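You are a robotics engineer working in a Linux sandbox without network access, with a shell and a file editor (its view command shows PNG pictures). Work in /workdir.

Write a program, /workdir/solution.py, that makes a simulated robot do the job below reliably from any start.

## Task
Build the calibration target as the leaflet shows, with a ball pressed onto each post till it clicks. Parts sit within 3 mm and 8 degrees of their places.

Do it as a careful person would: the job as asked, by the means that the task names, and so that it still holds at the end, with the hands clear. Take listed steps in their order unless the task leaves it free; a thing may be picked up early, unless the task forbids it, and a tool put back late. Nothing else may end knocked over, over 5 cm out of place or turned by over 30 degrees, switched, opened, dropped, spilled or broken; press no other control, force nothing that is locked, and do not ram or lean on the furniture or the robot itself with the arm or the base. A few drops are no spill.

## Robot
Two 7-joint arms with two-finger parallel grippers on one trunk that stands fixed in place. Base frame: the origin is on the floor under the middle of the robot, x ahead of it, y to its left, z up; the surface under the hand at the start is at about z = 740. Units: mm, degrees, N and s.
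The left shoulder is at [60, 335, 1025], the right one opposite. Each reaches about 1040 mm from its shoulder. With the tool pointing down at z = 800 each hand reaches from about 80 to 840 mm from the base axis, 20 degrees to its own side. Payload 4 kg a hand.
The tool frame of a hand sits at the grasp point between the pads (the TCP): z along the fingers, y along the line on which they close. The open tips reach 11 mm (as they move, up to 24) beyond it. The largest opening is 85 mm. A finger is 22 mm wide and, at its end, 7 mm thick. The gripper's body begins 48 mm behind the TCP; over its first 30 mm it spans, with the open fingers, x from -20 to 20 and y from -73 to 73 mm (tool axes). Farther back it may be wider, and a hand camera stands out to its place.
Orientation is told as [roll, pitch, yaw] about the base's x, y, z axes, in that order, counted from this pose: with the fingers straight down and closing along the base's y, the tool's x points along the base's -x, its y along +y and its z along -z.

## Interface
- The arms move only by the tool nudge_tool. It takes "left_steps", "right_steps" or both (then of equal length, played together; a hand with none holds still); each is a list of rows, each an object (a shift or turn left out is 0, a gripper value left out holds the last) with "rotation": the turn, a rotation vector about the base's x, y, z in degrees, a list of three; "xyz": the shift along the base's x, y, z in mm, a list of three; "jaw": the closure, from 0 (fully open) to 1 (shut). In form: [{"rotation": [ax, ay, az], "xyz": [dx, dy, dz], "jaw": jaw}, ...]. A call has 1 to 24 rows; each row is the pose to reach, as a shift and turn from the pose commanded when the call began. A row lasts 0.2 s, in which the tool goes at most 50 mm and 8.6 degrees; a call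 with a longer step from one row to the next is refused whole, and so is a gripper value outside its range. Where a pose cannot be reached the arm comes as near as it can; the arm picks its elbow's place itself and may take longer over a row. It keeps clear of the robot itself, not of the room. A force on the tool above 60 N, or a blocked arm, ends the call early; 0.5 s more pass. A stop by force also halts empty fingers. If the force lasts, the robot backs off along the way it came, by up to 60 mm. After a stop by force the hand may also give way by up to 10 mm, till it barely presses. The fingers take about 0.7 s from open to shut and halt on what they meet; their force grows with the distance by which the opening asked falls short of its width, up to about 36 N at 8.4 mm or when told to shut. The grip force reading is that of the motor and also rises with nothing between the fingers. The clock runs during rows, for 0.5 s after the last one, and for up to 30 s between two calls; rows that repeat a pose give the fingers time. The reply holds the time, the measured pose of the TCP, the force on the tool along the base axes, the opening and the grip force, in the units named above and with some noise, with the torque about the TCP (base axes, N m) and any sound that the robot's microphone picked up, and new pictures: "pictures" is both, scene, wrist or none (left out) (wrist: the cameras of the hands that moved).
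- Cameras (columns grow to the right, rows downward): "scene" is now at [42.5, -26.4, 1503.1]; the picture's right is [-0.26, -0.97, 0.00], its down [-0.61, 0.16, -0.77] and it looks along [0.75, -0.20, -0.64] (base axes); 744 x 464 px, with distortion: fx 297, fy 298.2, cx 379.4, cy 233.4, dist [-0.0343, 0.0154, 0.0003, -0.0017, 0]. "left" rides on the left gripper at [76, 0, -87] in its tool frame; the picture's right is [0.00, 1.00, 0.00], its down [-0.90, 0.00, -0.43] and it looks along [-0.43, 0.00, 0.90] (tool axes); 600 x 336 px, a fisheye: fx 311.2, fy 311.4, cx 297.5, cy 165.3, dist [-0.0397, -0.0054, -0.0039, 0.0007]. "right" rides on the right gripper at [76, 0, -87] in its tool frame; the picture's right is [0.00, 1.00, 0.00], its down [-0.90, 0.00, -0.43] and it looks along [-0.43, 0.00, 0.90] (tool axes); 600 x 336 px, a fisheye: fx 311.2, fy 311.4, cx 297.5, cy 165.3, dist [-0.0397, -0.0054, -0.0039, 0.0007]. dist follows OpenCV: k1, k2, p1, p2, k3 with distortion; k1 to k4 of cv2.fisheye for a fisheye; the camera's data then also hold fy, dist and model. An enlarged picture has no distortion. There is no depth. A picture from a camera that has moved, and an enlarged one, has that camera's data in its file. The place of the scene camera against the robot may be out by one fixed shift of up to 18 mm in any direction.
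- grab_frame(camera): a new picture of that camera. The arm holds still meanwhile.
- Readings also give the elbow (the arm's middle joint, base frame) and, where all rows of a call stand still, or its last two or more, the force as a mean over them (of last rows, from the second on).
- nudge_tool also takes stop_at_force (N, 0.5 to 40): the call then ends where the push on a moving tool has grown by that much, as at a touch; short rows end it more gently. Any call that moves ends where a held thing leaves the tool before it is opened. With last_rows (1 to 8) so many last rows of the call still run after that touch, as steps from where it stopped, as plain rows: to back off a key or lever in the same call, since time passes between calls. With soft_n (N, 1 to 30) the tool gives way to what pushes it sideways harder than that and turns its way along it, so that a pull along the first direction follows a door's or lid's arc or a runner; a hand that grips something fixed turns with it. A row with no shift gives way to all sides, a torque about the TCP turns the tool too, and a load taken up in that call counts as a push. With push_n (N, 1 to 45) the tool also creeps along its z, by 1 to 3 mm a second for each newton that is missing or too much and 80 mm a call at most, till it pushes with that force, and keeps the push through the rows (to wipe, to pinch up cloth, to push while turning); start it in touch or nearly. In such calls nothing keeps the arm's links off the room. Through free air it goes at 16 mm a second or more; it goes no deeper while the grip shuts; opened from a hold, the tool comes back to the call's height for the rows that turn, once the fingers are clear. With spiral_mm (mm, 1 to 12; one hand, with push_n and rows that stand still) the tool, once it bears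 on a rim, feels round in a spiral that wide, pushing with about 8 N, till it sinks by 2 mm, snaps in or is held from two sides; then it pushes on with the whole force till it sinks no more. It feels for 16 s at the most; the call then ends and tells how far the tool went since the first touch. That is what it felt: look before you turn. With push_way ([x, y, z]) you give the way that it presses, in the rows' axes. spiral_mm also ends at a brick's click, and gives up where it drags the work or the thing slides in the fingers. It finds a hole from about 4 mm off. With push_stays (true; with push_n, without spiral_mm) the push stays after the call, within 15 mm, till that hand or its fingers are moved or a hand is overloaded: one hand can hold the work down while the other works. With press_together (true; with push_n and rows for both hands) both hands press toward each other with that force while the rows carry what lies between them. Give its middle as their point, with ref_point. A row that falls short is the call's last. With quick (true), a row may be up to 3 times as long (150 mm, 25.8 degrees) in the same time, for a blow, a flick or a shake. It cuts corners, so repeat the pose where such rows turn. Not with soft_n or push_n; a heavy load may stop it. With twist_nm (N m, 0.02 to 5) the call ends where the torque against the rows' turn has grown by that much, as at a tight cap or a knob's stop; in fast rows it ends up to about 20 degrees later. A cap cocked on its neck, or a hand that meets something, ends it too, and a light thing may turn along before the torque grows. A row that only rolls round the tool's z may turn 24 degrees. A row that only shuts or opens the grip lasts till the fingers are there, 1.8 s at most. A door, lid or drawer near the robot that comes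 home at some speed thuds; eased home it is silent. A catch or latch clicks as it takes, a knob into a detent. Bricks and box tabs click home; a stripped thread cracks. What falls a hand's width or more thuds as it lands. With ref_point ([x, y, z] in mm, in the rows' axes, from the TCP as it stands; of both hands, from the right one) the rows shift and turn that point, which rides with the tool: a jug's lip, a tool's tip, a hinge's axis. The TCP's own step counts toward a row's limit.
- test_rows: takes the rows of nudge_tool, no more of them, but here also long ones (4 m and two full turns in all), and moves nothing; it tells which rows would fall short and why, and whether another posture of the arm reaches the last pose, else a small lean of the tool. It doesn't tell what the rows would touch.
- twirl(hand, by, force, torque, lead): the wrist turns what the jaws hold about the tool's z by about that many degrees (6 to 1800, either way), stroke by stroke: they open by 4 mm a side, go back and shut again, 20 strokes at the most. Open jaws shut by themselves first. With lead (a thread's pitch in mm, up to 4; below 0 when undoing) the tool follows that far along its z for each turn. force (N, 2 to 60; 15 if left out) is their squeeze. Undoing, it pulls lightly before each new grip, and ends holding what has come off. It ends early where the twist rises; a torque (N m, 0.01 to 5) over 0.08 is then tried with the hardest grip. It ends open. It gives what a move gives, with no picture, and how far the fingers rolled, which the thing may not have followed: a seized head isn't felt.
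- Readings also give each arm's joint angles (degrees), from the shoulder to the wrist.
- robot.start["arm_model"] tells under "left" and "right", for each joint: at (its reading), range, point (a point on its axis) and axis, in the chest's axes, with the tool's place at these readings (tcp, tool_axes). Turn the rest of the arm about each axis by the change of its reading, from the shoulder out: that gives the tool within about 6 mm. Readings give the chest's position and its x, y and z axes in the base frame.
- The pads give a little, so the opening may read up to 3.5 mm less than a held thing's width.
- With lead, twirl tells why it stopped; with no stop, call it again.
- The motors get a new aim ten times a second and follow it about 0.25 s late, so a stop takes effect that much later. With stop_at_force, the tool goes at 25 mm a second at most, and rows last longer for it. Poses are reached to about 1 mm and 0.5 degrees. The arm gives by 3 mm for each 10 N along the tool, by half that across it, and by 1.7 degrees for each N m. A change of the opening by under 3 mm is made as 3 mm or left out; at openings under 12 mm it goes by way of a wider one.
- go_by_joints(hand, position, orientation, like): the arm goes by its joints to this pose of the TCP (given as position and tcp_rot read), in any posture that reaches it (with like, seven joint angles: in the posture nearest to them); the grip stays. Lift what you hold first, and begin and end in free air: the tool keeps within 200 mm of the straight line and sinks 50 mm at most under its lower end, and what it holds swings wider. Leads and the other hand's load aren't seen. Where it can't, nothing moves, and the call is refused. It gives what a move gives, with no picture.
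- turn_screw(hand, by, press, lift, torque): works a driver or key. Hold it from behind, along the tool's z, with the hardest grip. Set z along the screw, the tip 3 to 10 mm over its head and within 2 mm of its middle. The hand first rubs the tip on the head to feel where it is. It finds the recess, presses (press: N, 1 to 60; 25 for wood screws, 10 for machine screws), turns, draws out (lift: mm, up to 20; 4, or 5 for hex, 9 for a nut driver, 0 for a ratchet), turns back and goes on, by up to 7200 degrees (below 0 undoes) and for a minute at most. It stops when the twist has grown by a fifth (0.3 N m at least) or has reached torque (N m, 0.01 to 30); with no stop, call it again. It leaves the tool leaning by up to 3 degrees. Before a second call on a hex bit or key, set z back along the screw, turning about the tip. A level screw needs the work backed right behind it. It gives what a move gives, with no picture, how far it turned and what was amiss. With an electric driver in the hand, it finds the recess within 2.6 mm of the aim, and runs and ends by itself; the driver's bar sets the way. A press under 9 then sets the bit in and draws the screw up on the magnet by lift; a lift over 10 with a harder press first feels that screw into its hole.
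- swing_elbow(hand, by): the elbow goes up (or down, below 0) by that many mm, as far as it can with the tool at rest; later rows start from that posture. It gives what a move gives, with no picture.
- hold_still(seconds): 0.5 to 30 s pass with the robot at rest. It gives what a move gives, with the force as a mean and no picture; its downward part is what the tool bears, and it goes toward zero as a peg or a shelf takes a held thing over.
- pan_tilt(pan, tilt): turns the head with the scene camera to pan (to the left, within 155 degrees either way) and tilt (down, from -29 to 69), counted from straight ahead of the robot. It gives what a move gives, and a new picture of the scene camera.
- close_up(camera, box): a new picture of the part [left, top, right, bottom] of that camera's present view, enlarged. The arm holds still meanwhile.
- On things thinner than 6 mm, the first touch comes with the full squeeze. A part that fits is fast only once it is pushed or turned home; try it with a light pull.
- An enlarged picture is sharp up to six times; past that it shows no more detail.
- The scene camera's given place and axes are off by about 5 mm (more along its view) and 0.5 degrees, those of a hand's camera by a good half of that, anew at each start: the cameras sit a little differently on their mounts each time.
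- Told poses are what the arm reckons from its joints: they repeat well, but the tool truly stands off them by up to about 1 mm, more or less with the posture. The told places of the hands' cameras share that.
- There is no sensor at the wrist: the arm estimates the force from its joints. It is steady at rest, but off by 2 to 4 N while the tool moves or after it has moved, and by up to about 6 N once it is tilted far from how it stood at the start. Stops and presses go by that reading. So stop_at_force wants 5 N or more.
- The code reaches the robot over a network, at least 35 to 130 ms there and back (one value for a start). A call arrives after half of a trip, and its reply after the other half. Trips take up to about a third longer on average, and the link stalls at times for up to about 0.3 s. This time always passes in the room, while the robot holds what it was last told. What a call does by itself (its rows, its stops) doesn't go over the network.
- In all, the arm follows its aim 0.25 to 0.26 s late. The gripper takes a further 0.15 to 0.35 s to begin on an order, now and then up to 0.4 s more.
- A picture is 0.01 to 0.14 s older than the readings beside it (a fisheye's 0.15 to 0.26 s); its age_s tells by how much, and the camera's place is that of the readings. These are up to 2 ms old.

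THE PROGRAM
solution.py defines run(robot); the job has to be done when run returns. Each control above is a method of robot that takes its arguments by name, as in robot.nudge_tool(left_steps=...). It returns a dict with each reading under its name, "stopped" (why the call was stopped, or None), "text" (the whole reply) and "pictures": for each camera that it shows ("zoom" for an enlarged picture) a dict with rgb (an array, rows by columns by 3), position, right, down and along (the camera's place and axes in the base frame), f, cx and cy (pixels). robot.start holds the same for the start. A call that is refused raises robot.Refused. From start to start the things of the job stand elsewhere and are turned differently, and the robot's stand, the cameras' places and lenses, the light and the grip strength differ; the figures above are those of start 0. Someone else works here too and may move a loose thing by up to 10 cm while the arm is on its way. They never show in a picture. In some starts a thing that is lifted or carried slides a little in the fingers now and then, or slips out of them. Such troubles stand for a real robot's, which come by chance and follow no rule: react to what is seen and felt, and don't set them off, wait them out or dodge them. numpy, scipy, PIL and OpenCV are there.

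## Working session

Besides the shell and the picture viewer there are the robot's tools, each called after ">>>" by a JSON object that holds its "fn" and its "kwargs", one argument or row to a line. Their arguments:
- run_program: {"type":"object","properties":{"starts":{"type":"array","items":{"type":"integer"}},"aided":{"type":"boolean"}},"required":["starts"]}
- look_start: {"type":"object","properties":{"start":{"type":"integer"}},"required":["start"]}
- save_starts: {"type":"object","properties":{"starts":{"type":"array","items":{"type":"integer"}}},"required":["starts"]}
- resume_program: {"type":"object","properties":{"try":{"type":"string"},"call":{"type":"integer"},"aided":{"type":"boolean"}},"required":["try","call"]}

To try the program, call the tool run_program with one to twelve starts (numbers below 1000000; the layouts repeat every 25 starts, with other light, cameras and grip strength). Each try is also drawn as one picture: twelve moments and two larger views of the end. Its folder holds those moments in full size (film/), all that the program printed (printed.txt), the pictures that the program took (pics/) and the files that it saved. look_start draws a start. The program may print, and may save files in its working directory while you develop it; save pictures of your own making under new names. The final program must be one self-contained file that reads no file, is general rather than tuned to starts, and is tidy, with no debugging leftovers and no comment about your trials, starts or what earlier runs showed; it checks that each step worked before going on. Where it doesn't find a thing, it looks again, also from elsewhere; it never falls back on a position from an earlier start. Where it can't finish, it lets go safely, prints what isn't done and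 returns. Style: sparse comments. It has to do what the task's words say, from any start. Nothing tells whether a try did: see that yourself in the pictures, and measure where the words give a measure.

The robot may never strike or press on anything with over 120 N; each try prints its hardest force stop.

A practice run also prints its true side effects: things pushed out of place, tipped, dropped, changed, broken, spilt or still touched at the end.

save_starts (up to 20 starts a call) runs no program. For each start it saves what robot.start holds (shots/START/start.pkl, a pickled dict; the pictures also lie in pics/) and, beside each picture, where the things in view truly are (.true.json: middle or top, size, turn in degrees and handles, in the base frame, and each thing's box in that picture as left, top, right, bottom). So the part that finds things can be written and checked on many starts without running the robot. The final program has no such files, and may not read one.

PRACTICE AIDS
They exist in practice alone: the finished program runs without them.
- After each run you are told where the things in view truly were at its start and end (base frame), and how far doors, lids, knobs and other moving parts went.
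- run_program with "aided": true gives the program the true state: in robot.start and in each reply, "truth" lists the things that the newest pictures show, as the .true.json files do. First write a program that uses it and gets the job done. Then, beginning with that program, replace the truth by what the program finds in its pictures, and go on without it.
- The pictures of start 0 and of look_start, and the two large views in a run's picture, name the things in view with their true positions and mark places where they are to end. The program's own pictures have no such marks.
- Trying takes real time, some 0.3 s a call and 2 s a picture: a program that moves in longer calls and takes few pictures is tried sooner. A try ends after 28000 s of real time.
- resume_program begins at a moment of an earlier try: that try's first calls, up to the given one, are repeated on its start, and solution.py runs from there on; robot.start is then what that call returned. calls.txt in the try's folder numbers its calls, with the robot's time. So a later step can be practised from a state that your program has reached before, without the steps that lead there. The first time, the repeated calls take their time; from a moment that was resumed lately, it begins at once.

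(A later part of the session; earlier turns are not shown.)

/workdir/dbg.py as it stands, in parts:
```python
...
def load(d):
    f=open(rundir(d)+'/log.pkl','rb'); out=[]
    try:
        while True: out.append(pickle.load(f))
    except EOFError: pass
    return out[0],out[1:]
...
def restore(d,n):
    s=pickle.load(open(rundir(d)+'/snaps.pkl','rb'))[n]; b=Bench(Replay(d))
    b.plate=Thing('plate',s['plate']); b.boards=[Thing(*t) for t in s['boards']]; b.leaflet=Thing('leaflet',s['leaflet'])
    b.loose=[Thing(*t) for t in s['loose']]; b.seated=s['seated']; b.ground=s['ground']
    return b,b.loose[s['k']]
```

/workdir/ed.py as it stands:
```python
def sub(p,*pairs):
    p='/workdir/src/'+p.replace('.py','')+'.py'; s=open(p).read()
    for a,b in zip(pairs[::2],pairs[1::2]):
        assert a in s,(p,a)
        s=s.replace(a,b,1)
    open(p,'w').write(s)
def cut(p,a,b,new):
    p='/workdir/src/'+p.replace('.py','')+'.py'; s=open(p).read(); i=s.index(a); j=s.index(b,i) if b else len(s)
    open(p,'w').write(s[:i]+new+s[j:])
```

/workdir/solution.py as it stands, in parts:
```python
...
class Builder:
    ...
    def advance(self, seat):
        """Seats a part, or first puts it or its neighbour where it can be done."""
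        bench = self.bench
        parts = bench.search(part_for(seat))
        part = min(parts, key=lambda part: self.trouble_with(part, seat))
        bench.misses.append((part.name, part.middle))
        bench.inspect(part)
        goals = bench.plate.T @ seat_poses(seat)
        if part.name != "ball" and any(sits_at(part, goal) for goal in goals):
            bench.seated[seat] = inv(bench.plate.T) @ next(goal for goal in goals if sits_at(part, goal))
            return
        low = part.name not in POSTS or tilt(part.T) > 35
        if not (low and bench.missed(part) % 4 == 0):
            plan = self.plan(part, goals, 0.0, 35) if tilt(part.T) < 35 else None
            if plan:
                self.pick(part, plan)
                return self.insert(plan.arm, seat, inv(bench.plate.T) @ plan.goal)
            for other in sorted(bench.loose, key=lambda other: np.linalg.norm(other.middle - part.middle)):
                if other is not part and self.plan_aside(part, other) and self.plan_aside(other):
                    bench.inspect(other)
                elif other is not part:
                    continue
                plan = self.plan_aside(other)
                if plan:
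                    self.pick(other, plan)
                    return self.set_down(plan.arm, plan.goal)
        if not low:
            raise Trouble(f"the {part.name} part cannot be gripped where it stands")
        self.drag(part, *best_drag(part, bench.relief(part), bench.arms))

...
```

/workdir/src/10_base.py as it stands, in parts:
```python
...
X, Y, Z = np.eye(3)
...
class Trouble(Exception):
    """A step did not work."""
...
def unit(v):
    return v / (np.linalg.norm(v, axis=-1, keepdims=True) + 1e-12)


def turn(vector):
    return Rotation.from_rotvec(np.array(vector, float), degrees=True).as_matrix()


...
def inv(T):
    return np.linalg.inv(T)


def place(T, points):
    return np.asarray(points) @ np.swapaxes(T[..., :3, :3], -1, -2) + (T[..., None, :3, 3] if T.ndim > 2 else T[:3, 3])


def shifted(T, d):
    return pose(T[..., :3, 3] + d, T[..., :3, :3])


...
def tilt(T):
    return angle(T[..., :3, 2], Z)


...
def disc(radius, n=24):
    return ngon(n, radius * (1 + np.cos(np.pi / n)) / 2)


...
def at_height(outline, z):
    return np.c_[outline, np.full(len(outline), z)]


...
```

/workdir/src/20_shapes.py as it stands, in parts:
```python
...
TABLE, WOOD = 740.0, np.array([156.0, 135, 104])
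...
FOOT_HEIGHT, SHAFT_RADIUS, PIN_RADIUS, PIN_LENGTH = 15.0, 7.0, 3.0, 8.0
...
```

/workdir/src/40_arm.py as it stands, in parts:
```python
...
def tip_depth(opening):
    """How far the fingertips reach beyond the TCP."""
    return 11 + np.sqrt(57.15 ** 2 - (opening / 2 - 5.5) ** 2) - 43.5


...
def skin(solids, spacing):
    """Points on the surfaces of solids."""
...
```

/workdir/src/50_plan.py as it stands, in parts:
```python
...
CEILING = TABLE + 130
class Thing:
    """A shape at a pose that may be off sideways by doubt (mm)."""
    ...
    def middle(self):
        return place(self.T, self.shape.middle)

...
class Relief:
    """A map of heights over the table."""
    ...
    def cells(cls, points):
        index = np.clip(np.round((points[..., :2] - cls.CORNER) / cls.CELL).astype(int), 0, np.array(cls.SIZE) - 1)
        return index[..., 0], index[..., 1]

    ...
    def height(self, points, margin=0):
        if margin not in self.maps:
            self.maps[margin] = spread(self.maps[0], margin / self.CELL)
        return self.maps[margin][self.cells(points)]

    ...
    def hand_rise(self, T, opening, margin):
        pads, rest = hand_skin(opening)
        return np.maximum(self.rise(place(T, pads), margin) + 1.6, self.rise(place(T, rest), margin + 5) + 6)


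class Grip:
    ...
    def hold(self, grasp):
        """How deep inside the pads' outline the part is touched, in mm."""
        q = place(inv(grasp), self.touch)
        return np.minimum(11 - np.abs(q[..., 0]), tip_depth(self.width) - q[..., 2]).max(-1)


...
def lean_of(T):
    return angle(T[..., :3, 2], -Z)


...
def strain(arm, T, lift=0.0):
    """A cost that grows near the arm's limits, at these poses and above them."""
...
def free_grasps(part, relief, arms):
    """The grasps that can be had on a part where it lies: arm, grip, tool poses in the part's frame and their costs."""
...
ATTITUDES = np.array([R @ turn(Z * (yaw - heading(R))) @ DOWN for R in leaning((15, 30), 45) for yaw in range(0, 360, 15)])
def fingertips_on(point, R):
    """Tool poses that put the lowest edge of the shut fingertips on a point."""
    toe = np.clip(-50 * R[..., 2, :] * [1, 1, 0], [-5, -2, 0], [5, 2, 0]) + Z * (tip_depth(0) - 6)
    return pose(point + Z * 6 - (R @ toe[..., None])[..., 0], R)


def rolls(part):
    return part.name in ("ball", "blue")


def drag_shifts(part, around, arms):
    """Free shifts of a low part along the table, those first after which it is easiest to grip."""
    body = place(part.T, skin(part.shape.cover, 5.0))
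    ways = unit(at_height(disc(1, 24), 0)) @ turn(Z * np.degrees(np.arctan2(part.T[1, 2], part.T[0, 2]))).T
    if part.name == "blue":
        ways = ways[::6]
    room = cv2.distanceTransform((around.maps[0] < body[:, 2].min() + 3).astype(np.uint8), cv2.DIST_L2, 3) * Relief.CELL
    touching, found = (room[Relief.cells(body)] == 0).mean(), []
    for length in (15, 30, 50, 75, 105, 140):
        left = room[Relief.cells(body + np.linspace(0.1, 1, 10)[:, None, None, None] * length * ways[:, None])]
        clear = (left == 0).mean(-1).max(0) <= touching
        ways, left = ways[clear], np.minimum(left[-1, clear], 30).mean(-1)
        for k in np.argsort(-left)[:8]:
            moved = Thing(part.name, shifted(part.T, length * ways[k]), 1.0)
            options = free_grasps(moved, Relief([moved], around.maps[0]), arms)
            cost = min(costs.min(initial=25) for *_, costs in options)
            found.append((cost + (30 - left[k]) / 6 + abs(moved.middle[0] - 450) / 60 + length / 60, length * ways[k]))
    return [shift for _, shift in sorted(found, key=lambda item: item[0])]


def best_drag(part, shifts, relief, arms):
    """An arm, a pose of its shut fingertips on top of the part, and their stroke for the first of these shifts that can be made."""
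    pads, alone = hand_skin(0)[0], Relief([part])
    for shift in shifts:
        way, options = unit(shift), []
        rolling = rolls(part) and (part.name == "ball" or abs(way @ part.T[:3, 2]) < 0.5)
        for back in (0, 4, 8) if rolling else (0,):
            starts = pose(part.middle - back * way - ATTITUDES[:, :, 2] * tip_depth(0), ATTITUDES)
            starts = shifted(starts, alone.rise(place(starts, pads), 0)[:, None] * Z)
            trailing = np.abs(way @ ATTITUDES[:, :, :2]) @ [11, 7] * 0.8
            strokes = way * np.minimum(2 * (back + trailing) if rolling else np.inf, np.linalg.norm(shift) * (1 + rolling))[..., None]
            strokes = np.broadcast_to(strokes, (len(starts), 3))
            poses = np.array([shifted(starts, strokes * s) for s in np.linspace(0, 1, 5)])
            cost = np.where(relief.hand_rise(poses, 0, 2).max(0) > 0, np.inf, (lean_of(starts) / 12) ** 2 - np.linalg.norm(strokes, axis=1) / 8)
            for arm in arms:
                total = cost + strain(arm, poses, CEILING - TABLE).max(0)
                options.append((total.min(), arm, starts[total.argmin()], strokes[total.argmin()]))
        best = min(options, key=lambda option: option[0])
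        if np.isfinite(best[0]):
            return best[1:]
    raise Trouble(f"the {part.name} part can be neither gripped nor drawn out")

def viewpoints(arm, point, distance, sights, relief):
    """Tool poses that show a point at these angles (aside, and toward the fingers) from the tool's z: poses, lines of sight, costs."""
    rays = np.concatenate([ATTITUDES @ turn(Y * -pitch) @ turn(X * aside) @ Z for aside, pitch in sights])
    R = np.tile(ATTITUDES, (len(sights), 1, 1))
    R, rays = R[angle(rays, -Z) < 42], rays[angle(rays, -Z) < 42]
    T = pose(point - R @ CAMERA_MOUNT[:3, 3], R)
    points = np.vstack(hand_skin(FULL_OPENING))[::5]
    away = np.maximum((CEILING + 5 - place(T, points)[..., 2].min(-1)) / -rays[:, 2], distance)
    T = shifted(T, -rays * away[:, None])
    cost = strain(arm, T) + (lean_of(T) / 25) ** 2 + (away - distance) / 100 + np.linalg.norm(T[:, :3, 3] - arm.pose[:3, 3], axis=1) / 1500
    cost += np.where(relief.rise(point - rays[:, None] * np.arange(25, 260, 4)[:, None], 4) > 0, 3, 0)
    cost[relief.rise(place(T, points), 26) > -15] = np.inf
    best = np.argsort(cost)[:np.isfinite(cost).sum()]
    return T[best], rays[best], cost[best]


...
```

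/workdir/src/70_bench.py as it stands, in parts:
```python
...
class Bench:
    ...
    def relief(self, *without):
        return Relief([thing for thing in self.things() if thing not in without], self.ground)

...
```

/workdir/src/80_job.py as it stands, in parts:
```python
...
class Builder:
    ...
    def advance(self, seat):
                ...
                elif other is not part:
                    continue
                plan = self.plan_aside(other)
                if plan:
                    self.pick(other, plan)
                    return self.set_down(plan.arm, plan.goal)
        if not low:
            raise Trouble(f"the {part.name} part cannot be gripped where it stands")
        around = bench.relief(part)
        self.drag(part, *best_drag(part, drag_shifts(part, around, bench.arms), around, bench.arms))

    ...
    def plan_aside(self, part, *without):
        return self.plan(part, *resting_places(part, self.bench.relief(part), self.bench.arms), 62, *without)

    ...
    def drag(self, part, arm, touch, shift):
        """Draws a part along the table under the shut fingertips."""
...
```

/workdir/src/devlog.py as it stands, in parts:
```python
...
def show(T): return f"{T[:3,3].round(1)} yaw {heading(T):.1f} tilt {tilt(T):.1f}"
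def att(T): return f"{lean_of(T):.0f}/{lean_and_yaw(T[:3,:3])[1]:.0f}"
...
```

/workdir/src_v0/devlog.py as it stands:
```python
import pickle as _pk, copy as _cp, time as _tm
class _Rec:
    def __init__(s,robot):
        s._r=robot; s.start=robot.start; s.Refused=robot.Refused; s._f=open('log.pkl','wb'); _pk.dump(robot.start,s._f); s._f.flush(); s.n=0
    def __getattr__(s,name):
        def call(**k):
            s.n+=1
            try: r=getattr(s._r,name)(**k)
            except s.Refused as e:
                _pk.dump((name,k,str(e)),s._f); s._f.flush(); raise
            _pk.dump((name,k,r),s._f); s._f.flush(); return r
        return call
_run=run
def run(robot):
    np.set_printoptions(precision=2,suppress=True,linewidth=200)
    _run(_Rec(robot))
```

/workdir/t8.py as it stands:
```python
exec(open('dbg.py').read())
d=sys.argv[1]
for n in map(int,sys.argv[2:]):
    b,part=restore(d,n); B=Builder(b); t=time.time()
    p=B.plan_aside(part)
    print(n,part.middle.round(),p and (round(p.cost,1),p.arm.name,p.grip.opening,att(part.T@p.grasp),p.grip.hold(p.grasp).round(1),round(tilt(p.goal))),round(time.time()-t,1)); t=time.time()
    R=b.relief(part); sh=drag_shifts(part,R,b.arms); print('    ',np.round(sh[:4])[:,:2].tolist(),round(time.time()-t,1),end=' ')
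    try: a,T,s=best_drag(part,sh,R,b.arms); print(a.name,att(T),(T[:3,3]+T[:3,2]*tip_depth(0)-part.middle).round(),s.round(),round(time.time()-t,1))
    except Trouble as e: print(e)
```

```bash
cd /workdir && cat src/30_vision.py src/devlog.py; nproc
```

```text
# ---------------------------------------------------------------- fitting shapes to pictures

def spread(image, radius):
    return cv2.dilate(image, cv2.getStructuringElement(cv2.MORPH_ELLIPSE, (2 * int(round(radius)) + 1,) * 2))


def colour_share(name, rgb):
    """How surely, from 0 to 1, these colours are those of that post."""
    r, g, b = np.moveaxis(np.log(np.maximum(rgb, 0) + 8), -1, 0)
    if name == "red":
        excess = (r - np.maximum(g, b) - 0.55) / 0.3
    elif name == "green":
        excess = (g - np.maximum(r, b) - 0.15) / 0.25
    elif name == "blue":
        excess = np.minimum((b - r - 0.45) / 0.3, (b - g - 0.15) / 0.2)
    else:
        excess = np.minimum((g - b - 0.85) / 0.35, np.minimum(0.75 - (r - g), r - g + 0.15) / 0.15)
    return np.clip(excess, 0, 1)


class View:
    """A picture without distortion, the camera's pose and the solids that may hide things in it."""

    def __init__(self, picture, T):
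        self.rgb = cv2.GaussianBlur(picture["rgb"].astype(np.float32), (0, 0), 0.7)
        self.f, self.centre = picture["f"], np.array([picture["cx"], picture["cy"]]) - 0.5
        self.T, self.screens, self.memory = T, [], {}

    @property
    def eye(self):
        return self.T[:3, 3]

    @property
    def aim(self):
        """The point of the table in the middle of the picture."""
        return self.on_level(np.array(self.rgb.shape[1::-1]) / 2, TABLE)

    def project(self, points):
        q = (points - self.eye) @ self.T[:3, :3]
        return q[..., :2] / np.maximum(q[..., 2:], 1e-3) * self.f + self.centre

    def scale(self, point):
        """Pixels to the millimetre there."""
        return self.f / max((point - self.eye) @ self.T[:3, 2], 1.0)

    def rays(self, pixels):
        flat = (np.asarray(pixels, float) - self.centre) / self.f
        return unit(np.concatenate([flat, np.ones_like(flat[..., :1])], -1) @ self.T[:3, :3].T)

    def on_level(self, pixels, z):
        rays = self.rays(pixels)
        return self.eye + rays * (z - self.eye[2]) / np.minimum(rays[..., 2:], -1e-3)

    def inside(self, pixels, margin=2):
        return np.all((pixels > margin) & (pixels < np.array(self.rgb.shape[1::-1]) - 1 - margin), -1)

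    def sample(self, pixels, image=None):
        return cv2.remap(self.rgb if image is None else image, pixels.astype(np.float32), None,
                         cv2.INTER_LINEAR, borderMode=cv2.BORDER_REPLICATE)

    def edginess(self, shrink):
        """For six directions, how clearly the shrunken picture has an edge across it."""
        if shrink not in self.memory:
            image = cv2.resize(self.rgb, None, fx=shrink, fy=shrink, interpolation=cv2.INTER_AREA)
            slope = np.stack(np.gradient(image, axis=(1, 0)), -1) / (np.linalg.norm(image, axis=-1) + 40)[..., None, None]
            size = [np.linalg.norm(slope @ np.float32([np.cos(a), np.sin(a)]), axis=-1) for a in np.arange(6) * np.pi / 6]
            clear = [np.maximum(size[k] - size[k - 3], 0) for k in range(6)]
            self.memory[shrink] = [cv2.GaussianBlur(cv2.dilate(c / (c + 0.03), np.ones((3, 3))), (0, 0), 1.0) for c in clear]
        return self.memory[shrink]

    def hidden(self, points):
        hidden = np.zeros(len(points), bool)
        for solid, T in self.screens:
            back = inv(T)
            hidden |= solid.crossed(place(back, self.eye), place(back, points)) < 1
        return hidden

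    def silhouette(self, solids, T, mask=None):
        mask = np.zeros(self.rgb.shape[:2], np.uint8) if mask is None else mask
        for solid in solids:
            pixels = np.clip(self.project(place(T, solid.points)), -2e4, 2e4)
            cv2.fillConvexPoly(mask, cv2.convexHull(np.round(pixels * 8).astype(np.int32)), 1, shift=3)
        return mask


class Marks:
    """The steps in colour that lie across a shape's edges, within reach (mm) of where a pose puts them."""

    def __init__(self, view, shape, T, reach):
        points, along, out, kind = shape.edges(place(inv(T), view.eye))
        world = place(T, points)
        keep = view.inside(view.project(world), 3) & ~view.hidden(world)
        self.view, self.points, self.kind = view, points[keep], kind[keep]
        self.scale = view.scale(place(T, shape.middle))
        self.count = len(self.points)
        if not self.count:
            return
        self.pixels = view.project(world[keep])
        step = view.project(place(T, self.points + 0.1 * along[keep])) - self.pixels
        self.weight = np.clip(np.linalg.norm(step, axis=1) / (0.1 * self.scale), 0.2, 1)
        tangent = unit(step)
        outward = view.project(place(T, self.points + 0.1 * out[keep])) - self.pixels
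        self.normal = tangent[:, ::-1] * [1, -1]
        self.normal *= np.where(np.sum(self.normal * outward, 1) < 0, -1, 1)[:, None]
        self.offsets, self.strength = self.search(shape, tangent, int(np.ceil(max(reach * self.scale, 2.5))))

    def search(self, shape, tangent, span):
        pad = int(max(4, 1.2 * self.scale))
        steps = np.arange(-span - pad - 2, span + pad + 3)
        line = self.pixels[:, None] + steps[None, :, None] * self.normal[:, None]
        lanes = [self.view.sample(line + k * tangent[:, None]) for k in (-1.5, 0, 1.5)]
        profile = sum(lanes) / 3
        slope = np.gradient(profile, axis=1)
        size = np.linalg.norm(slope, axis=-1)
        contrast = size / (np.linalg.norm(profile, axis=-1) + 40)
        askew = np.linalg.norm(lanes[2] - lanes[0], axis=-1) / (3 * size + 1e-6)
        strength = contrast ** 2 / (contrast ** 2 + 0.012 ** 2) / (1 + (askew / 0.45) ** 4)
        kind = self.kind[:, None]
        if shape.coloured:
            share = colour_share(shape.name, profile)
            within, beyond = np.max([np.roll(share, k, 1) for k in (3, pad)], 0), np.roll(share, -3, 1)
            strength *= np.where(kind == COLOURED, (0.5 + 0.5 * within) * (1 - 0.6 * beyond), 1)
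        before = np.max([np.roll(contrast, k, 1) for k in range(3, pad + 1)], 0)
        strength *= np.where(kind == FACE, 1 - 0.8 * before ** 2 / (before ** 2 + 0.018 ** 2), 1)
        strength *= np.where(kind == DARK, np.clip(slope.sum(-1) / (size + 1e-6), 0, 1) * np.clip(contrast / 0.08, 0, 1), 1)
        left, right = np.roll(size, 1, 1), np.roll(size, -1, 1)
        strength *= (size >= left) & (size > right) & (np.abs(steps) <= span)
        exact = steps + np.clip((right - left) / (2 * np.maximum(2 * size - left - right, 1e-6)), -0.5, 0.5)
        best = np.argsort(-strength * np.exp(-0.3 * (steps / span) ** 2), 1)[:, :4]
        return np.take_along_axis(exact, best, 1), np.take_along_axis(strength, best, 1)

    def match(self, T, width):
        """For each edge point: how far (mm) the likeliest step lies, and how much that counts."""
        moved = np.sum((self.view.project(place(T, self.points)) - self.pixels) * self.normal, 1)
        miss = (self.offsets - moved[:, None]) / self.scale
        vote = self.strength / (1 + (miss / max(width, 0.8 / self.scale)) ** 2) ** 2
        best = vote.argmax(1)[:, None]
        return np.take_along_axis(miss, best, 1)[:, 0], np.take_along_axis(vote, best, 1)[:, 0]

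    def slopes(self, T, pivot):
        """How the edge points move across their edges for a shift (mm) and a turn about pivot (degrees)."""
        world = place(T, self.points)
        q = (world - self.view.eye) @ self.view.T[:3, :3]
        across = np.c_[self.normal, -np.sum(self.normal * q[:, :2], 1) / q[:, 2]] * self.view.f / q[:, 2:] / self.scale
        across = across @ self.view.T[:3, :3].T
        return np.c_[across, np.radians(np.cross(world - pivot, across))]


def fit(views, shape, T, slack, reaches=(4.0, 2.0, 1.0, 0.5), axes=None, pivot=None):
    """Moves a shape onto its edges in the views. Gives its pose, the share of edge found and the number of edge points.

    slack tells how far it may shift along (mm) and turn about (degrees) the axes.
    """
    start, pivot = T, shape.middle if pivot is None else pivot
    both = np.kron(np.eye(2), np.eye(3) if axes is None else axes)
    prior = both @ np.diag(1 / np.square(slack)) @ both.T
    for reach in reaches:
        marks = [m for m in (Marks(view, shape, T, reach) for view in views) if m.count]
        for width in (0.7, 0.55, 0.4, 0.3, 0.3):
            centre = place(T, pivot)
            gone = np.r_[centre - place(start, pivot), turn_of(T[:3, :3] @ start[:3, :3].T)]
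            H, g = prior.copy(), -prior @ gone
            for m in marks:
                miss, vote = m.match(T, width * reach)
                J = m.slopes(T, centre)
                weight = vote * m.weight * np.where(m.kind == PLAIN, 0.4, 1) / (0.3 + 0.5 / m.scale) ** 2
                H += J.T @ (J * weight[:, None])
                g += J.T @ (weight * miss)
            step = np.linalg.solve(H, g)
            T = pose(centre + step[:3], turn(step[3:])) @ shifted(T, -centre)
    return (T, *agreement(views, shape, T))


def votes(view, shape, T, radius, count):
    """The likeliest shifts of a shape across the line of sight by up to radius (mm), as pairs of a score and a pose."""
    marks = Marks(view, shape, T, 0.5)
    if not marks.count:
        return [(0.0, T)]
    shrink = min(1.0, round(1.3 / marks.scale, 2))
    span = int(radius * marks.scale * shrink) + 1
    total = np.zeros((2 * span + 1, 2 * span + 1), np.float32)
    sector = np.round(np.arctan2(marks.normal[:, 1], marks.normal[:, 0]) * 6 / np.pi).astype(int) % 6
    for k in np.unique(sector):
        response = np.pad(view.edginess(shrink)[k], span + 1)
        for u, v in np.round(marks.pixels[sector == k] * shrink).astype(int):
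            total += response[v + 1:v + 2 * span + 2, u + 1:u + 2 * span + 2]
    return [(total[v, u] / marks.count, shifted(T, view.T[:3, :2] @ [u - span, v - span] / (shrink * marks.scale)))
            for u, v in peaks(total, 2, count)]


def peaks(image, radius, count):
    """The pixels of the highest peaks."""
    found = np.argwhere((image == spread(image, radius)) & (image > image.min()))
    return found[np.argsort(-image[tuple(found.T)])[:count], ::-1]


def slides(view, shape, T, radius, count=3):
    return [T for _, T in votes(view, shape, T, radius, count)] or [T]


def lowered(view, shape, T, z):
    """The pose moved along the line of sight till its origin is at that height."""
    ray = place(T, shape.middle) - view.eye
    return shifted(T, ray * (z - T[2, 3]) / ray[2])


def level_slides(view, shape, T, radius, count=3):
    return [lowered(view, shape, moved, T[2, 3]) for moved in slides(view, shape, T, radius, count)]


def best_fit(views, shape, starts, slack, **options):
    return max((fit(views, shape, T, slack, **options) for T in starts), key=lambda found: found[1])


def agreement(views, shape, T):
    found = total = count = 0
    for m in (Marks(view, shape, T, 0.8) for view in views):
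        if m.count:
            weight = m.weight * np.where(m.kind == PLAIN, 0.4, 1)
            found += weight @ m.match(T, max(0.45, 1.3 / m.scale))[1]
            total, count = total + weight.sum(), count + m.count
    return found / max(total, 1e-6), count




import pickle as _pk, time as _tm
_N=[0,None,_tm.time()]
def show(T): return f"{T[:3,3].round(1)} yaw {heading(T):.1f} tilt {tilt(T):.1f}"
def att(T): return f"{lean_of(T):.0f}/{lean_and_yaw(T[:3,:3])[1]:.0f}"
def rel(arm,T):
    a=arm.pose; g=inv(a)@T; m=arm.part.shape.middle
    return f"{(place(g,m)-place(arm.held,m)).round(1)}{turn_of(g[:3,:3]@arm.held[:3,:3].T).round(1)}"
def note(*a):
    s=' '.join(map(str,(_N[0],*a))).replace('np.float64','').replace('np.float32','')
    if _N[1]: _N[1].write(s+'\n'); _N[1].flush()
    else: print(s)
class _Rec:
    def __init__(s,robot):
        s._r=robot; s.start=robot.start; s.Refused=robot.Refused; s._f=open('log.pkl','wb'); _pk.dump(robot.start,s._f); s._f.flush()
    def __getattr__(s,name):
        def call(**k):
            _N[0]+=1
            try: r=getattr(s._r,name)(**k)
            except s.Refused as e:
                _pk.dump((name,k,str(e)),s._f); s._f.flush(); raise
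            q=dict(r)
            if q.get('pictures'): q['pictures']={c:{a:b for a,b in p.items() if a!='rgb'} for c,p in r['pictures'].items()}
            _pk.dump((name,k,q),s._f); s._f.flush(); return r
        return call
_run=run
def run(robot):
    np.set_printoptions(precision=2,suppress=True,linewidth=200,legacy='1.25')
    _N[1]=open('notes.txt','w')
    _run(_Rec(robot))
    note('real',round(_tm.time()-_N[2]),'cpu',round(_tm.process_time()))
2
```

```bash
cd /workdir && python3 t8.py 019_start3 159 191 224 247 320; cat > t9.py <<'E'
exec(open('dbg.py').read())
d=sys.argv[1]
for n in map(int,sys.argv[2:]):
    b,part=restore(d,n)
    print(n,show(part.T),part.T[:3,2].round(2),'plate',show(b.plate.T),'in plate frame',place(inv(b.plate.T),place(part.T,[[0,0,0],[0,0,90]])).round(1).tolist())
E
python3 t9.py 019_start3 159 191 224 247 320; grep -v " go \|stays\|seated" runs/019_start3/notes.txt | sed -n 18,70p
```

```text
159 [716.  91. 749.] None 0.5
     [[15.0, 1.0], [30.0, 2.0], [12.0, -140.0], [1.0, -15.0]] 0.8 left 15/75 [-8. -1.  8.] [30.  2.  0.] 1.4
191 [705.  68. 749.] None 0.4
     [[30.0, -0.0], [50.0, -0.0], [15.0, -0.0], [0.0, 15.0]] 0.4 left 30/60 [ 0.  0. 14.] [18. -0.  0.] 1.0
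224 [706.  53. 747.] None 0.4
     [[30.0, 0.0], [50.0, 0.0], [15.0, 0.0], [-0.0, 30.0]] 0.5 the blue part can be neither gripped nor drawn out
247 [705.  52. 748.] None 0.4
     [[30.0, 0.0], [50.0, 0.0], [15.0, 0.0], [-0.0, 30.0]] 0.5 the blue part can be neither gripped nor drawn out
320 [707.  18. 748.] None 0.4
     [[30.0, -0.0], [50.0, -0.0], [75.0, -1.0], [15.0, -0.0]] 0.6 left 30/60 [ 0.  0. 15.] [18. -0.  0.] 1.2
159 [712.4 135.6 750.6] yaw 9.1 tilt 91.8 [ 0.08 -1.   -0.03] plate [638.2  27.6 760.9] yaw -87.0 tilt 0.0 in plate frame [[-103.9, 79.8, -10.2], [-14.0, 82.5, -13.0]]
191 [705.1 113.  750.2] yaw 173.8 tilt 91.6 [-0.   -1.   -0.03] plate [638.2  27.6 760.9] yaw -87.0 tilt 0.0 in plate frame [[-81.7, 71.3, -10.7], [8.1, 66.2, -13.1]]
224 [705.2  97.5 749.4] yaw 78.0 tilt 92.5 [ 0.01 -1.   -0.04] plate [638.2  27.6 760.9] yaw -87.0 tilt 0.0 in plate frame [[-66.3, 70.6, -11.5], [23.5, 66.6, -15.5]]
247 [705.   97.3 749.4] yaw 174.2 tilt 91.9 [ 0.01 -1.   -0.03] plate [638.2  27.6 760.9] yaw -87.0 tilt 0.0 in plate frame [[-66.1, 70.4, -11.5], [23.7, 66.3, -14.4]]
320 [707.3  62.7 751.7] yaw 153.5 tilt 94.1 [-0.01 -1.   -0.07] plate [638.2  27.6 760.9] yaw -87.0 tilt 0.0 in plate frame [[-31.4, 70.9, -9.2], [58.2, 65.6, -15.6]]
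42 pick tile right 2.6 15/-147 15/-105 open 59.0 hold 9.5 goal [440. 180. 740.] yaw 165.0 tilt 0.0
45 follow tile 0.97 205 [-0.3 -0.3  0.1] 0.1
50 follow tile 0.96 205 [ 0.6 -0.1  0.1] -0.0
54 shut 44.1 17.2 [-1.3 -1.2  0.6]
58 grip tile 0.37 [1.3 0.  0. ][ 0.  -0.1  0.6] 0.95 [-0.3  0.   3.3][-0.   0.4  0.1]
62 grip tile 0.95 [-0.  0. -0.][ 0. -0.  0.] 0.95 [ 0.   0.  -0.1][ 0.  -0.1  0. ]
64 set down [ 0.1  0.4 -0. ] [-0.7 -1.4 -0.7]
73 spot tile [(0.88, [440.0, 181.0, 749.0], 0), (0.11, [552.0, 250.0, 759.0], 17)]
73 spot blue [(0.7, [720.0, 209.0, 794.0], 0), (0.55, [760.0, 221.0, 759.0], 89)]
73 spot green [(0.63, [824.0, 99.0, 747.0], 82), (0.49, [784.0, 94.0, 777.0], 0)]
73 spot yellow [(0.71, [768.0, 288.0, 778.0], 0), (0.53, [789.0, 297.0, 758.0], 83)]
73 spot red [(0.48, [618.0, 302.0, 770.0], 0), (0.37, [627.0, 308.0, 759.0], 102)]
73 spot ball [(0.72, [501.0, 69.0, 752.0], 0), (0.68, [533.0, -85.0, 752.0], 0), (0.64, [577.0, -440.0, 752.0], 0), (0.59, [691.0, -113.0, 752.0], 0), (0.12, [561.0, 214.0, 761.0], 0)]
73 ==== tile 2
79 inspect tile left 0.67 [439.7 181.6 739.4] yaw 165.0 tilt 0.3 was [440.  181.  739.9] yaw 165.1 tilt 0.4
79 pick tile left 1.7 0/-15 0/93 open 59.0 hold 6.8 goal [639.8  25.6 756. ] yaw -87.2 tilt 0.0
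83 follow tile 0.95 197 [ 0.1 -0.4 -0.1] 0.1
88 follow tile 0.88 197 [ 0.2  0.4 -0.2] -0.1
92 shut 44.1 16.9 [-0.4  0.5  0. ]
97 grip tile 0.12 [-0.1 -0.   0. ][-0.  -0.   0.1] 0.94 [-0.5  0.   5.4][-0.  -0.5  0.1]
98 plate 0.58 273 [-1.1  1.8 -0.9] 0.2
102 grip tile 0.94 [-0.  0. -0.][ 0. -0. -0.] 0.94 [ 0.   0.  -0.1][ 0. -0. -0.]
103 plate 0.61 273 [-0.4  0.2 -0.3] 0.1
107    left [ 0.7  0.  -0.4] [-2.   4.4 11.4] []
107    left [ 0.7  0.  -0.4] [-2.   4.4 11.4] []
109 grip tile 0.95 [ 0.1 -0.  -0. ][ 0. -0.  0.] 0.95 [ 0.1 -0.  -0.1][0.  0.1 0. ]
109    left [ 0.7 -0.  -0.4] [-1.9  4.4 11.7] []
115 verify 0.97 [ 0.3  0.5 -0.1] yaw -0.0 tilt 0.1
121 spot blue [(0.71, [720.0, 209.0, 794.0], 0), (0.55, [760.0, 221.0, 759.0], 89)]
121 spot green [(0.85, [790.0, 95.0, 777.0], 0), (0.63, [824.0, 99.0, 747.0], 82)]
121 spot yellow [(0.71, [768.0, 288.0, 778.0], 0), (0.56, [788.0, 296.0, 758.0], 84)]
121 spot red [(0.48, [618.0, 301.0, 770.0], 0), (0.38, [627.0, 308.0, 759.0], 101)]
121 spot ball [(0.73, [501.0, 69.0, 752.0], 0), (0.69, [533.0, -85.0, 752.0], 0), (0.64, [577.0, -440.0, 752.0], 0), (0.58, [691.0, -113.0, 752.0], 0), (0.11, [560.0, -292.0, 761.0], 0)]
121 ==== blue 1
127 inspect blue left 0.53 [719.3 209.6 747.8] yaw -22.2 tilt 0.1 was [720.4 208.6 749. ] yaw -9.0 tilt 0.1
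127 pick blue left 1.6 15/-52 15/-72 open 29.0 hold 10.0 goal [677.4 -32.4 748.9] yaw -42.0 tilt 0.0
131 follow blue 0.59 318 [-0.  -0.1 -0.1] -0.8
136 follow blue 0.51 318 [-0.2  0.6 -0.2] -0.7
140 shut 13.7 17.0 [ 0.2 -0.5 -0.7]
144 TROUBLE the blue part slipped out of the left hand
153 spot blue [(0.66, [716.0, 90.0, 750.0], 94), (0.45, [716.0, 98.0, 750.0], 86)]
153 spot green [(0.85, [790.0, 95.0, 777.0], 0), (0.64, [824.0, 99.0, 747.0], 82)]
153 spot yellow [(0.73, [768.0, 288.0, 778.0], 0), (0.57, [789.0, 297.0, 758.0], 83)]
153 spot red [(0.49, [618.0, 302.0, 770.0], 0), (0.36, [627.0, 307.0, 759.0], 96)]
153 spot ball [(0.73, [501.0, 69.0, 752.0], 0), (0.68, [533.0, -85.0, 752.0], 0), (0.64, [577.0, -440.0, 752.0], 0), (0.59, [691.0, -113.0, 752.0], 0), (0.12, [557.0, 274.0, 761.0], 0)]
153 ==== blue 2
159 inspect blue left 0.51 [712.4 135.6 750.6] yaw 9.1 tilt 91.8 was [711.5 134.4 752.8] yaw 160.7 tilt 93.6
159 drag blue left 15/60 [ 27. -75.   0.]
162 follow blue 0.53 322 [ 0.8  0.3 -0. ] -0.6
165 touch [ 0.2  0.2 -1.4] [ 0.3 -0.6  1.5]
166 dragged [ 28.5 -72.7 -17.1] [-1.6  4.9  8.1]
175 spot blue [(0.12, [700.0, 71.0, 763.0], 75)]
175 spot green [(0.84, [790.0, 95.0, 777.0], 0), (0.63, [824.0, 99.0, 747.0], 82)]
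```

```bash
cd /workdir && cat > /tmp/e.py <<'E'
exec(open('ed.py').read())
cut('50_plan','def rolls(part):','def viewpoints(','''def drag_shifts(part, around, arms):
    """Free shifts of a low part along the table, with costs that tell how hard it is to grip after them."""
    body = place(part.T, skin(part.shape.cover, 5.0))
    ways = unit(at_height(disc(1, 24), 0)) @ turn(Z * np.degrees(np.arctan2(part.T[1, 2], part.T[0, 2]))).T
    if part.name == "blue":
        ways = ways[::6]
    room = cv2.distanceTransform((around.maps[0] < body[:, 2].min() + 3).astype(np.uint8), cv2.DIST_L2, 3) * Relief.CELL
    touching, found = (room[Relief.cells(body)] == 0).mean(), []
    for length in (15, 30, 50, 75, 105, 140):
        left = room[Relief.cells(body + np.linspace(0.1, 1, 10)[:, None, None, None] * length * ways[:, None])]
        clear = (left == 0).mean(-1).max(0) <= touching
        ways, left = ways[clear], np.minimum(left[-1, clear], 30).mean(-1)
        for k in np.argsort(-left)[:8]:
            moved = Thing(part.name, shifted(part.T, length * ways[k]), 1.0)
            options = free_grasps(moved, Relief([moved], around.maps[0]), arms)
            cost = min(costs.min(initial=25) for *_, costs in options)
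            found.append((cost + (30 - left[k]) / 6 + abs(moved.middle[0] - 450) / 60 + length / 60, length * ways[k]))
    return sorted(found, key=lambda item: item[0])


def best_drag(part, relief, arms):
    """An arm, a pose of its shut fingertips on top of a low part, and a stroke that draws the part into the open."""
    tops = part.middle[None]
    if part.name == "blue":
        tops = np.vstack([tops, place(part.T, Z[None] * FOOT_HEIGHT / 2)])
    tops = np.c_[tops[:, :2], Relief([part]).height(tops)]
    soles = np.where(np.abs(ATTITUDES[:, 2, :2]) < 0.1, [5, 7], 0)
    best = np.inf, None
    for shift_cost, shift in drag_shifts(part, relief, arms):
        way, length = unit(shift), np.linalg.norm(shift)
        rolls = part.name == "ball" or (part.name == "blue" and abs(way @ part.T[:3, 2]) < 0.5)
        grasp = np.sum(np.abs(way @ ATTITUDES[:, :, :2]) * soles, 1) + 4
        for top, offset in itertools.product(tops, (0, -3, 3, 6) if rolls else (0, -3, 3)):
            if shift_cost > best[0]:
                return best[1]
            # A part that rolls goes half as far as the fingertips, and only till they leave its top.
            gain = np.clip(offset + grasp, 0.1, length) if rolls else np.full(len(grasp), length)
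            starts = fingertips_on(top - offset * (way if rolls else np.cross(Z, way)), ATTITUDES)
            strokes = (1 + rolls) * gain[:, None] * way
            poses = np.array([shifted(starts, strokes * s) for s in np.linspace(0, 1, 5)])
            cost = shift_cost + length / gain / 2 + (lean_of(starts) / 20) ** 2 + np.where(rolls & (offset > grasp), np.inf, abs(offset) / 6)
            cost += sum(np.where(relief.hand_rise(poses, 0, margin).max(0) > 0, fine, 0) for margin, fine in ((0, np.inf), (2, 4), (4, 1)))
            for arm in arms:
                total = cost + strain(arm, poses[::4], CEILING - TABLE).max(0)
                if total.min() < best[0]:
                    best = total.min(), (arm, starts[total.argmin()], strokes[total.argmin()])
    if best[1] is None:
        raise Trouble(f"the {part.name} part can be neither gripped nor drawn out")
    return best[1]


''')
sub('80_job','''        around = bench.relief(part)
        self.drag(part, *best_drag(part, drag_shifts(part, around, bench.arms), around, bench.arms))''','''        self.drag(part, *best_drag(part, bench.relief(part), bench.arms))''')
E
python3 /tmp/e.py; cat > t8.py <<'E'
exec(open('dbg.py').read())
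d=sys.argv[1]
for n in map(int,sys.argv[2:]):
    b,part=restore(d,n); B=Builder(b); t=time.time()
    p=B.plan_aside(part)
    print(n,part.name,part.middle.round(),p and (round(p.cost,1),p.arm.name,p.grip.opening,att(part.T@p.grasp),p.grip.hold(p.grasp).round(1),round(tilt(p.goal))),round(time.time()-t,1)); t=time.time()
    R=b.relief(part); sh=drag_shifts(part,R,b.arms); print('    ',[(round(c,1),s[:2].round().tolist()) for c,s in sh[:4]],round(time.time()-t,1),end=' ')
    try: a,T,s=best_drag(part,R,b.arms); print(a.name,att(T),(T[:3,3]+T[:3,2]*tip_depth(0)-part.middle).round(),s.round(),round(time.time()-t,1))
    except Trouble as e: print(e)
E
python3 t8.py 019_start3 159 191 224 247 320; python3 -c "
import pickle;print(list(pickle.load(open('runs/019_start9/snaps.pkl','rb'))))"
```

```text
159 blue [716.  91. 749.] None 0.5
     [(9.9, [15.0, 1.0]), (11.9, [30.0, 2.0]), (12.5, [12.0, -140.0]), (31.2, [1.0, -15.0])] 0.7 left 15/120 [ 5. -4.  9.] [21.  2.  0.] 5.2
191 blue [705.  68. 749.] None 0.4
     [(8.9, [30.0, -0.0]), (10.8, [50.0, -0.0]), (30.9, [15.0, -0.0]), (32.7, [0.0, 15.0])] 0.3 left 15/120 [ 5. 33. 13.] [20. -0.  0.] 7.9
224 blue [706.  53. 747.] None 0.4
     [(8.5, [30.0, 0.0]), (10.1, [50.0, 0.0]), (30.9, [15.0, 0.0]), (32.9, [-0.0, 30.0])] 0.5 left 15/120 [ 5. 33. 14.] [20.  0.  0.] 8.1
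247 blue [705.  52. 748.] None 0.4
     [(8.9, [30.0, 0.0]), (11.3, [50.0, 0.0]), (30.9, [15.0, 0.0]), (32.9, [-0.0, 30.0])] 0.4 left 15/120 [ 5. 33. 13.] [20.  0.  0.] 6.5
320 blue [707.  18. 748.] None 0.3
     [(8.3, [30.0, -0.0]), (9.8, [50.0, -0.0]), (12.8, [75.0, -1.0]), (31.0, [15.0, -0.0])] 0.4 left 15/120 [ 5. 33. 15.] [20. -0.  0.] 7.1
[51, 97, 145, 168, 190, 212, 234, 256, 278, 312, 334]
```

```bash
cd /workdir && grep -v " go \|stays\|seated\|spot ball" runs/019_start9/notes.txt | cut -c1-200 | sed -n 8,200p | grep -v "spot red\|spot yellow\|spot tile" | sed -n 20,110p
```

```text
91 spot blue [(0.69, [720.0, 315.0, 794.0], 0), (0.56, [760.0, 333.0, 759.0], 86)]
91 spot green [(0.5, [799.0, 305.0, 747.0], 90), (0.38, [797.0, 297.0, 747.0], 90)]
91 ==== blue 1
97 inspect blue left 0.55 [718.5 316.4 748.6] yaw -20.6 tilt 0.1 was [720.3 315.4 749. ] yaw -5.7 tilt 0.2
97 pick blue left 1.2 8/-51 8/-79 open 29.0 hold 10.5 goal [668.3  39.2 749.7] yaw -48.8 tilt 0.0
101 follow blue 0.71 315 [ 0.3 -1.3 -0. ] 1.0
106 follow blue 0.65 316 [ 0.2  0.  -0.1] -0.5
110 shut 14.0 16.9 [ 0.7  0.6 -0.9]
114 grip blue 0.12 [-0.   0.1 -0. ][-0. -0.  0.] 0.28 [0.5 0.2 9.8][-0.2  7.4  3.2]
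115 plate 0.86 157 [1.3 0.3 0.2] -0.2
119 grip blue 0.26 [-0.  0.  0.][ 0.   0.  -1.2] 0.45 [-0.5  0.2 10.5][-0.  -3.8  0.9]
120 plate 0.87 166 [ 0.1 -0.1  0.2] 0.1
124    left [ 2.  -2.4  0.3] [-0.8  1.1 10.3] []
124    left [ 2.  -2.4  0.3] [-0.8  1.1 10.3] []
126 grip blue 0.15 [ 0.2 -0.   0. ][0. 0. 0.] 0.7 [ 3.5 -0.4  0.4][ 0.  -1.  -5.8]
126    left [ 0.3 -0.2 -0.8] [-0.7  1.1 10.4] []
132 verify 0.75 [ 0.3  0.3 -0.1] yaw -0.2 tilt 0.2
139 spot green [(0.52, [799.0, 305.0, 747.0], 90), (0.37, [797.0, 297.0, 747.0], 89)]
139 ==== green 1
145 inspect green left 0.65 [789.3 268.7 746.5] yaw -11.2 tilt 90.2 was [791.7 268.9 747.1] yaw -10.7 tilt 90.1
145 drag green left 15/30 [ -0. -80.   0.]
149 follow green 0.53 376 [ 1.6  0.7 -0.1] -0.3
152 touch [ 0.4 -0.5  0.8] [-2.4 -2.5 -0.2]
153 dragged [  1.3 -80.    1. ] [-2.3  1.1  7.3]
162 spot green [(0.64, [800.0, 226.0, 747.0], 90), (0.32, [799.0, 218.0, 747.0], 86)]
162 ==== green 2
168 inspect green left 0.78 [790.4 189.3 746.6] yaw -13.1 tilt 90.4 was [792.5 189.7 747.3] yaw -12.5 tilt 90.3
168 drag green left 15/30 [-27. -75.   0.]
171 follow green 0.6 376 [1.4 0.9 0. ] -0.3
174 touch [-0.7 -0.4  1.1] [-0.8  0.8 -1. ]
175 dragged [-23.8 -73.    0.7] [0.4 3.9 8.7]
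184 spot green [(0.67, [776.0, 152.0, 747.0], 90), (0.39, [774.0, 144.0, 747.0], 90)]
184 ==== green 3
190 inspect green left 0.72 [764.7 116.3 746.8] yaw -14.8 tilt 90.3 was [766.8 116.2 746.8] yaw -13.6 tilt 89.6
190 drag green left 15/45 [-27. -75.   0.]
193 follow green 0.69 377 [0.9 0.3 0. ] -0.0
196 touch [0.4 0.4 0.6] [ 0.8 -0.3 -0.8]
197 dragged [-25.3 -77.1   0.6] [-0.4  0.2  6.7]
206 spot green [(0.39, [748.0, 77.0, 747.0], 94), (0.37, [736.0, 71.0, 758.0], 74)]
206 ==== green 4
212 inspect green left 0.66 [736.   40.7 746.5] yaw 106.9 tilt 90.4 was [735.9  42.2 749.3] yaw 166.6 tilt 93.5
212 drag green left 15/15 [-17. -47.   0.]
215 follow green 0.67 352 [1.4 0.3 0. ] -0.1
218 touch [ 0.6 -0.6  0.7] [-0.2  1.  -1.3]
219 dragged [-14.7 -49.4   0.8] [-0.4  0.1  8.7]
228 spot green [(0.52, [723.0, 27.0, 758.0], 74), (0.4, [725.0, 24.0, 755.0], 104)]
228 ==== green 5
234 inspect green left 0.74 [721.9  -8.1 746.6] yaw -16.9 tilt 90.2 was [722.2  -8.3 748. ] yaw 155.5 tilt 74.5
234 drag green left 15/15 [ 9. 24.  0.]
237 follow green 0.68 353 [ 1.5 -0.5  0.1] 0.2
240 touch [0.4 0.2 0.7] [-1.3  0.7  0.5]
241 dragged [10.7 23.   0.5] [ 1.4 -0.4  4.8]
250 spot green [(0.31, [735.0, 48.0, 758.0], 65), (0.23, [676.0, 34.0, 777.0], 101)]
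250 ==== green 6
256 inspect green left 0.77 [733.3  13.5 746.3] yaw -16.8 tilt 90.3 was [757.4  72.9 742.3] yaw -47.1 tilt 65.1
256 drag green left 15/165 [-13. -22.   0.]
259 follow green 0.85 381 [ 0.2 -0.2  0.1] 0.0
262 touch [ 0.4 -0.   1.1] [-2.   0.5  1. ]
263 dragged [-10.6 -22.6   1.1] [-0.5  0.5  5. ]
272 spot green [(0.52, [724.0, 27.0, 758.0], 75), (0.37, [726.0, 25.0, 755.0], 105)]
272 ==== green 7
278 inspect green left 0.71 [723.5  -7.9 746.7] yaw -17.0 tilt 90.1 was [723.9  -8.2 748. ] yaw 156.4 tilt 74.5
278 drag green left 15/15 [ 4. 25.  0.]
281 follow green 0.68 353 [ 1.2 -0.5  0.1] 0.2
284 touch [0.3 0.6 0.5] [-1.2  1.1 -0.1]
285 dragged [ 6.2 22.9  0.3] [ 0.  -3.5  5.6]
294 spot green [(0.22, [674.0, 34.0, 777.0], 98), (0.26, [733.0, 54.0, 758.0], 62)]
294 ==== green 8
300 inspect green left 0.12 [735.5  37.2 780.8] yaw 61.2 tilt 113.1 was [706.3  16.6 782.2] yaw -95.7 tilt 97.5
300 TROUBLE the green part is not where it seemed
306 spot green [(0.28, [732.0, 53.0, 758.0], 60), (0.19, [733.0, 57.0, 755.0], 112)]
306 ==== green 9
312 inspect green left 0.76 [730.   13.4 746.4] yaw -17.0 tilt 90.3 was [757.2  72.4 739.3] yaw -55.2 tilt 59.9
312 drag green left 15/15 [ -9. -24.   0.]
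315 follow green 0.67 353 [1.5 0.1 0. ] 0.1
318 touch [0.5 0.  0.6] [ 0.2 -1.2 -0.4]
319 dragged [ -5.7 -25.8   0.6] [-0.2  0.   6.4]
328 spot green [(0.52, [737.0, 24.0, 747.0], 89), (0.29, [724.0, 15.0, 758.0], 79)]
328 ==== green 10
334 inspect green left 0.75 [724.8 -11.9 746.2] yaw -17.1 tilt 90.5 was [726.6 -11.5 746.6] yaw -15.7 tilt 89.3
334 pick green right 25.2 22/-107 22/-62 open 24.0 hold 3.3 goal [457.5 -92.6 747.6] yaw 27.9 tilt 90.5
339 follow green 0.8 381 [-0.1 -1.  -0. ] -0.2
344 follow green 0.75 381 [-0.2  0.5  0.1] 0.1
348 shut 14.0 18.1 [-2.5 -1.2  1.4]
351 TROUBLE the green part slipped out of the right hand
359 spot green [(0.52, [732.0, 20.0, 747.0], 90), (0.29, [730.0, 15.0, 747.0], 86)]
359 ==== green 11
365 inspect green left 0.71 [713.2 -12.5 746.8] yaw -28.3 tilt 90.2 was [714.  -12.3 747.3] yaw -29.0 tilt 90.5
365 drag green left 15/150 [13. 22.  0.]
368 follow green 0.85 378 [-0.1 -0.1 -0. ] 0.0
371 touch [ 0.8 -0.2  0.5] [ 0.6  0.9 -2.1]
```

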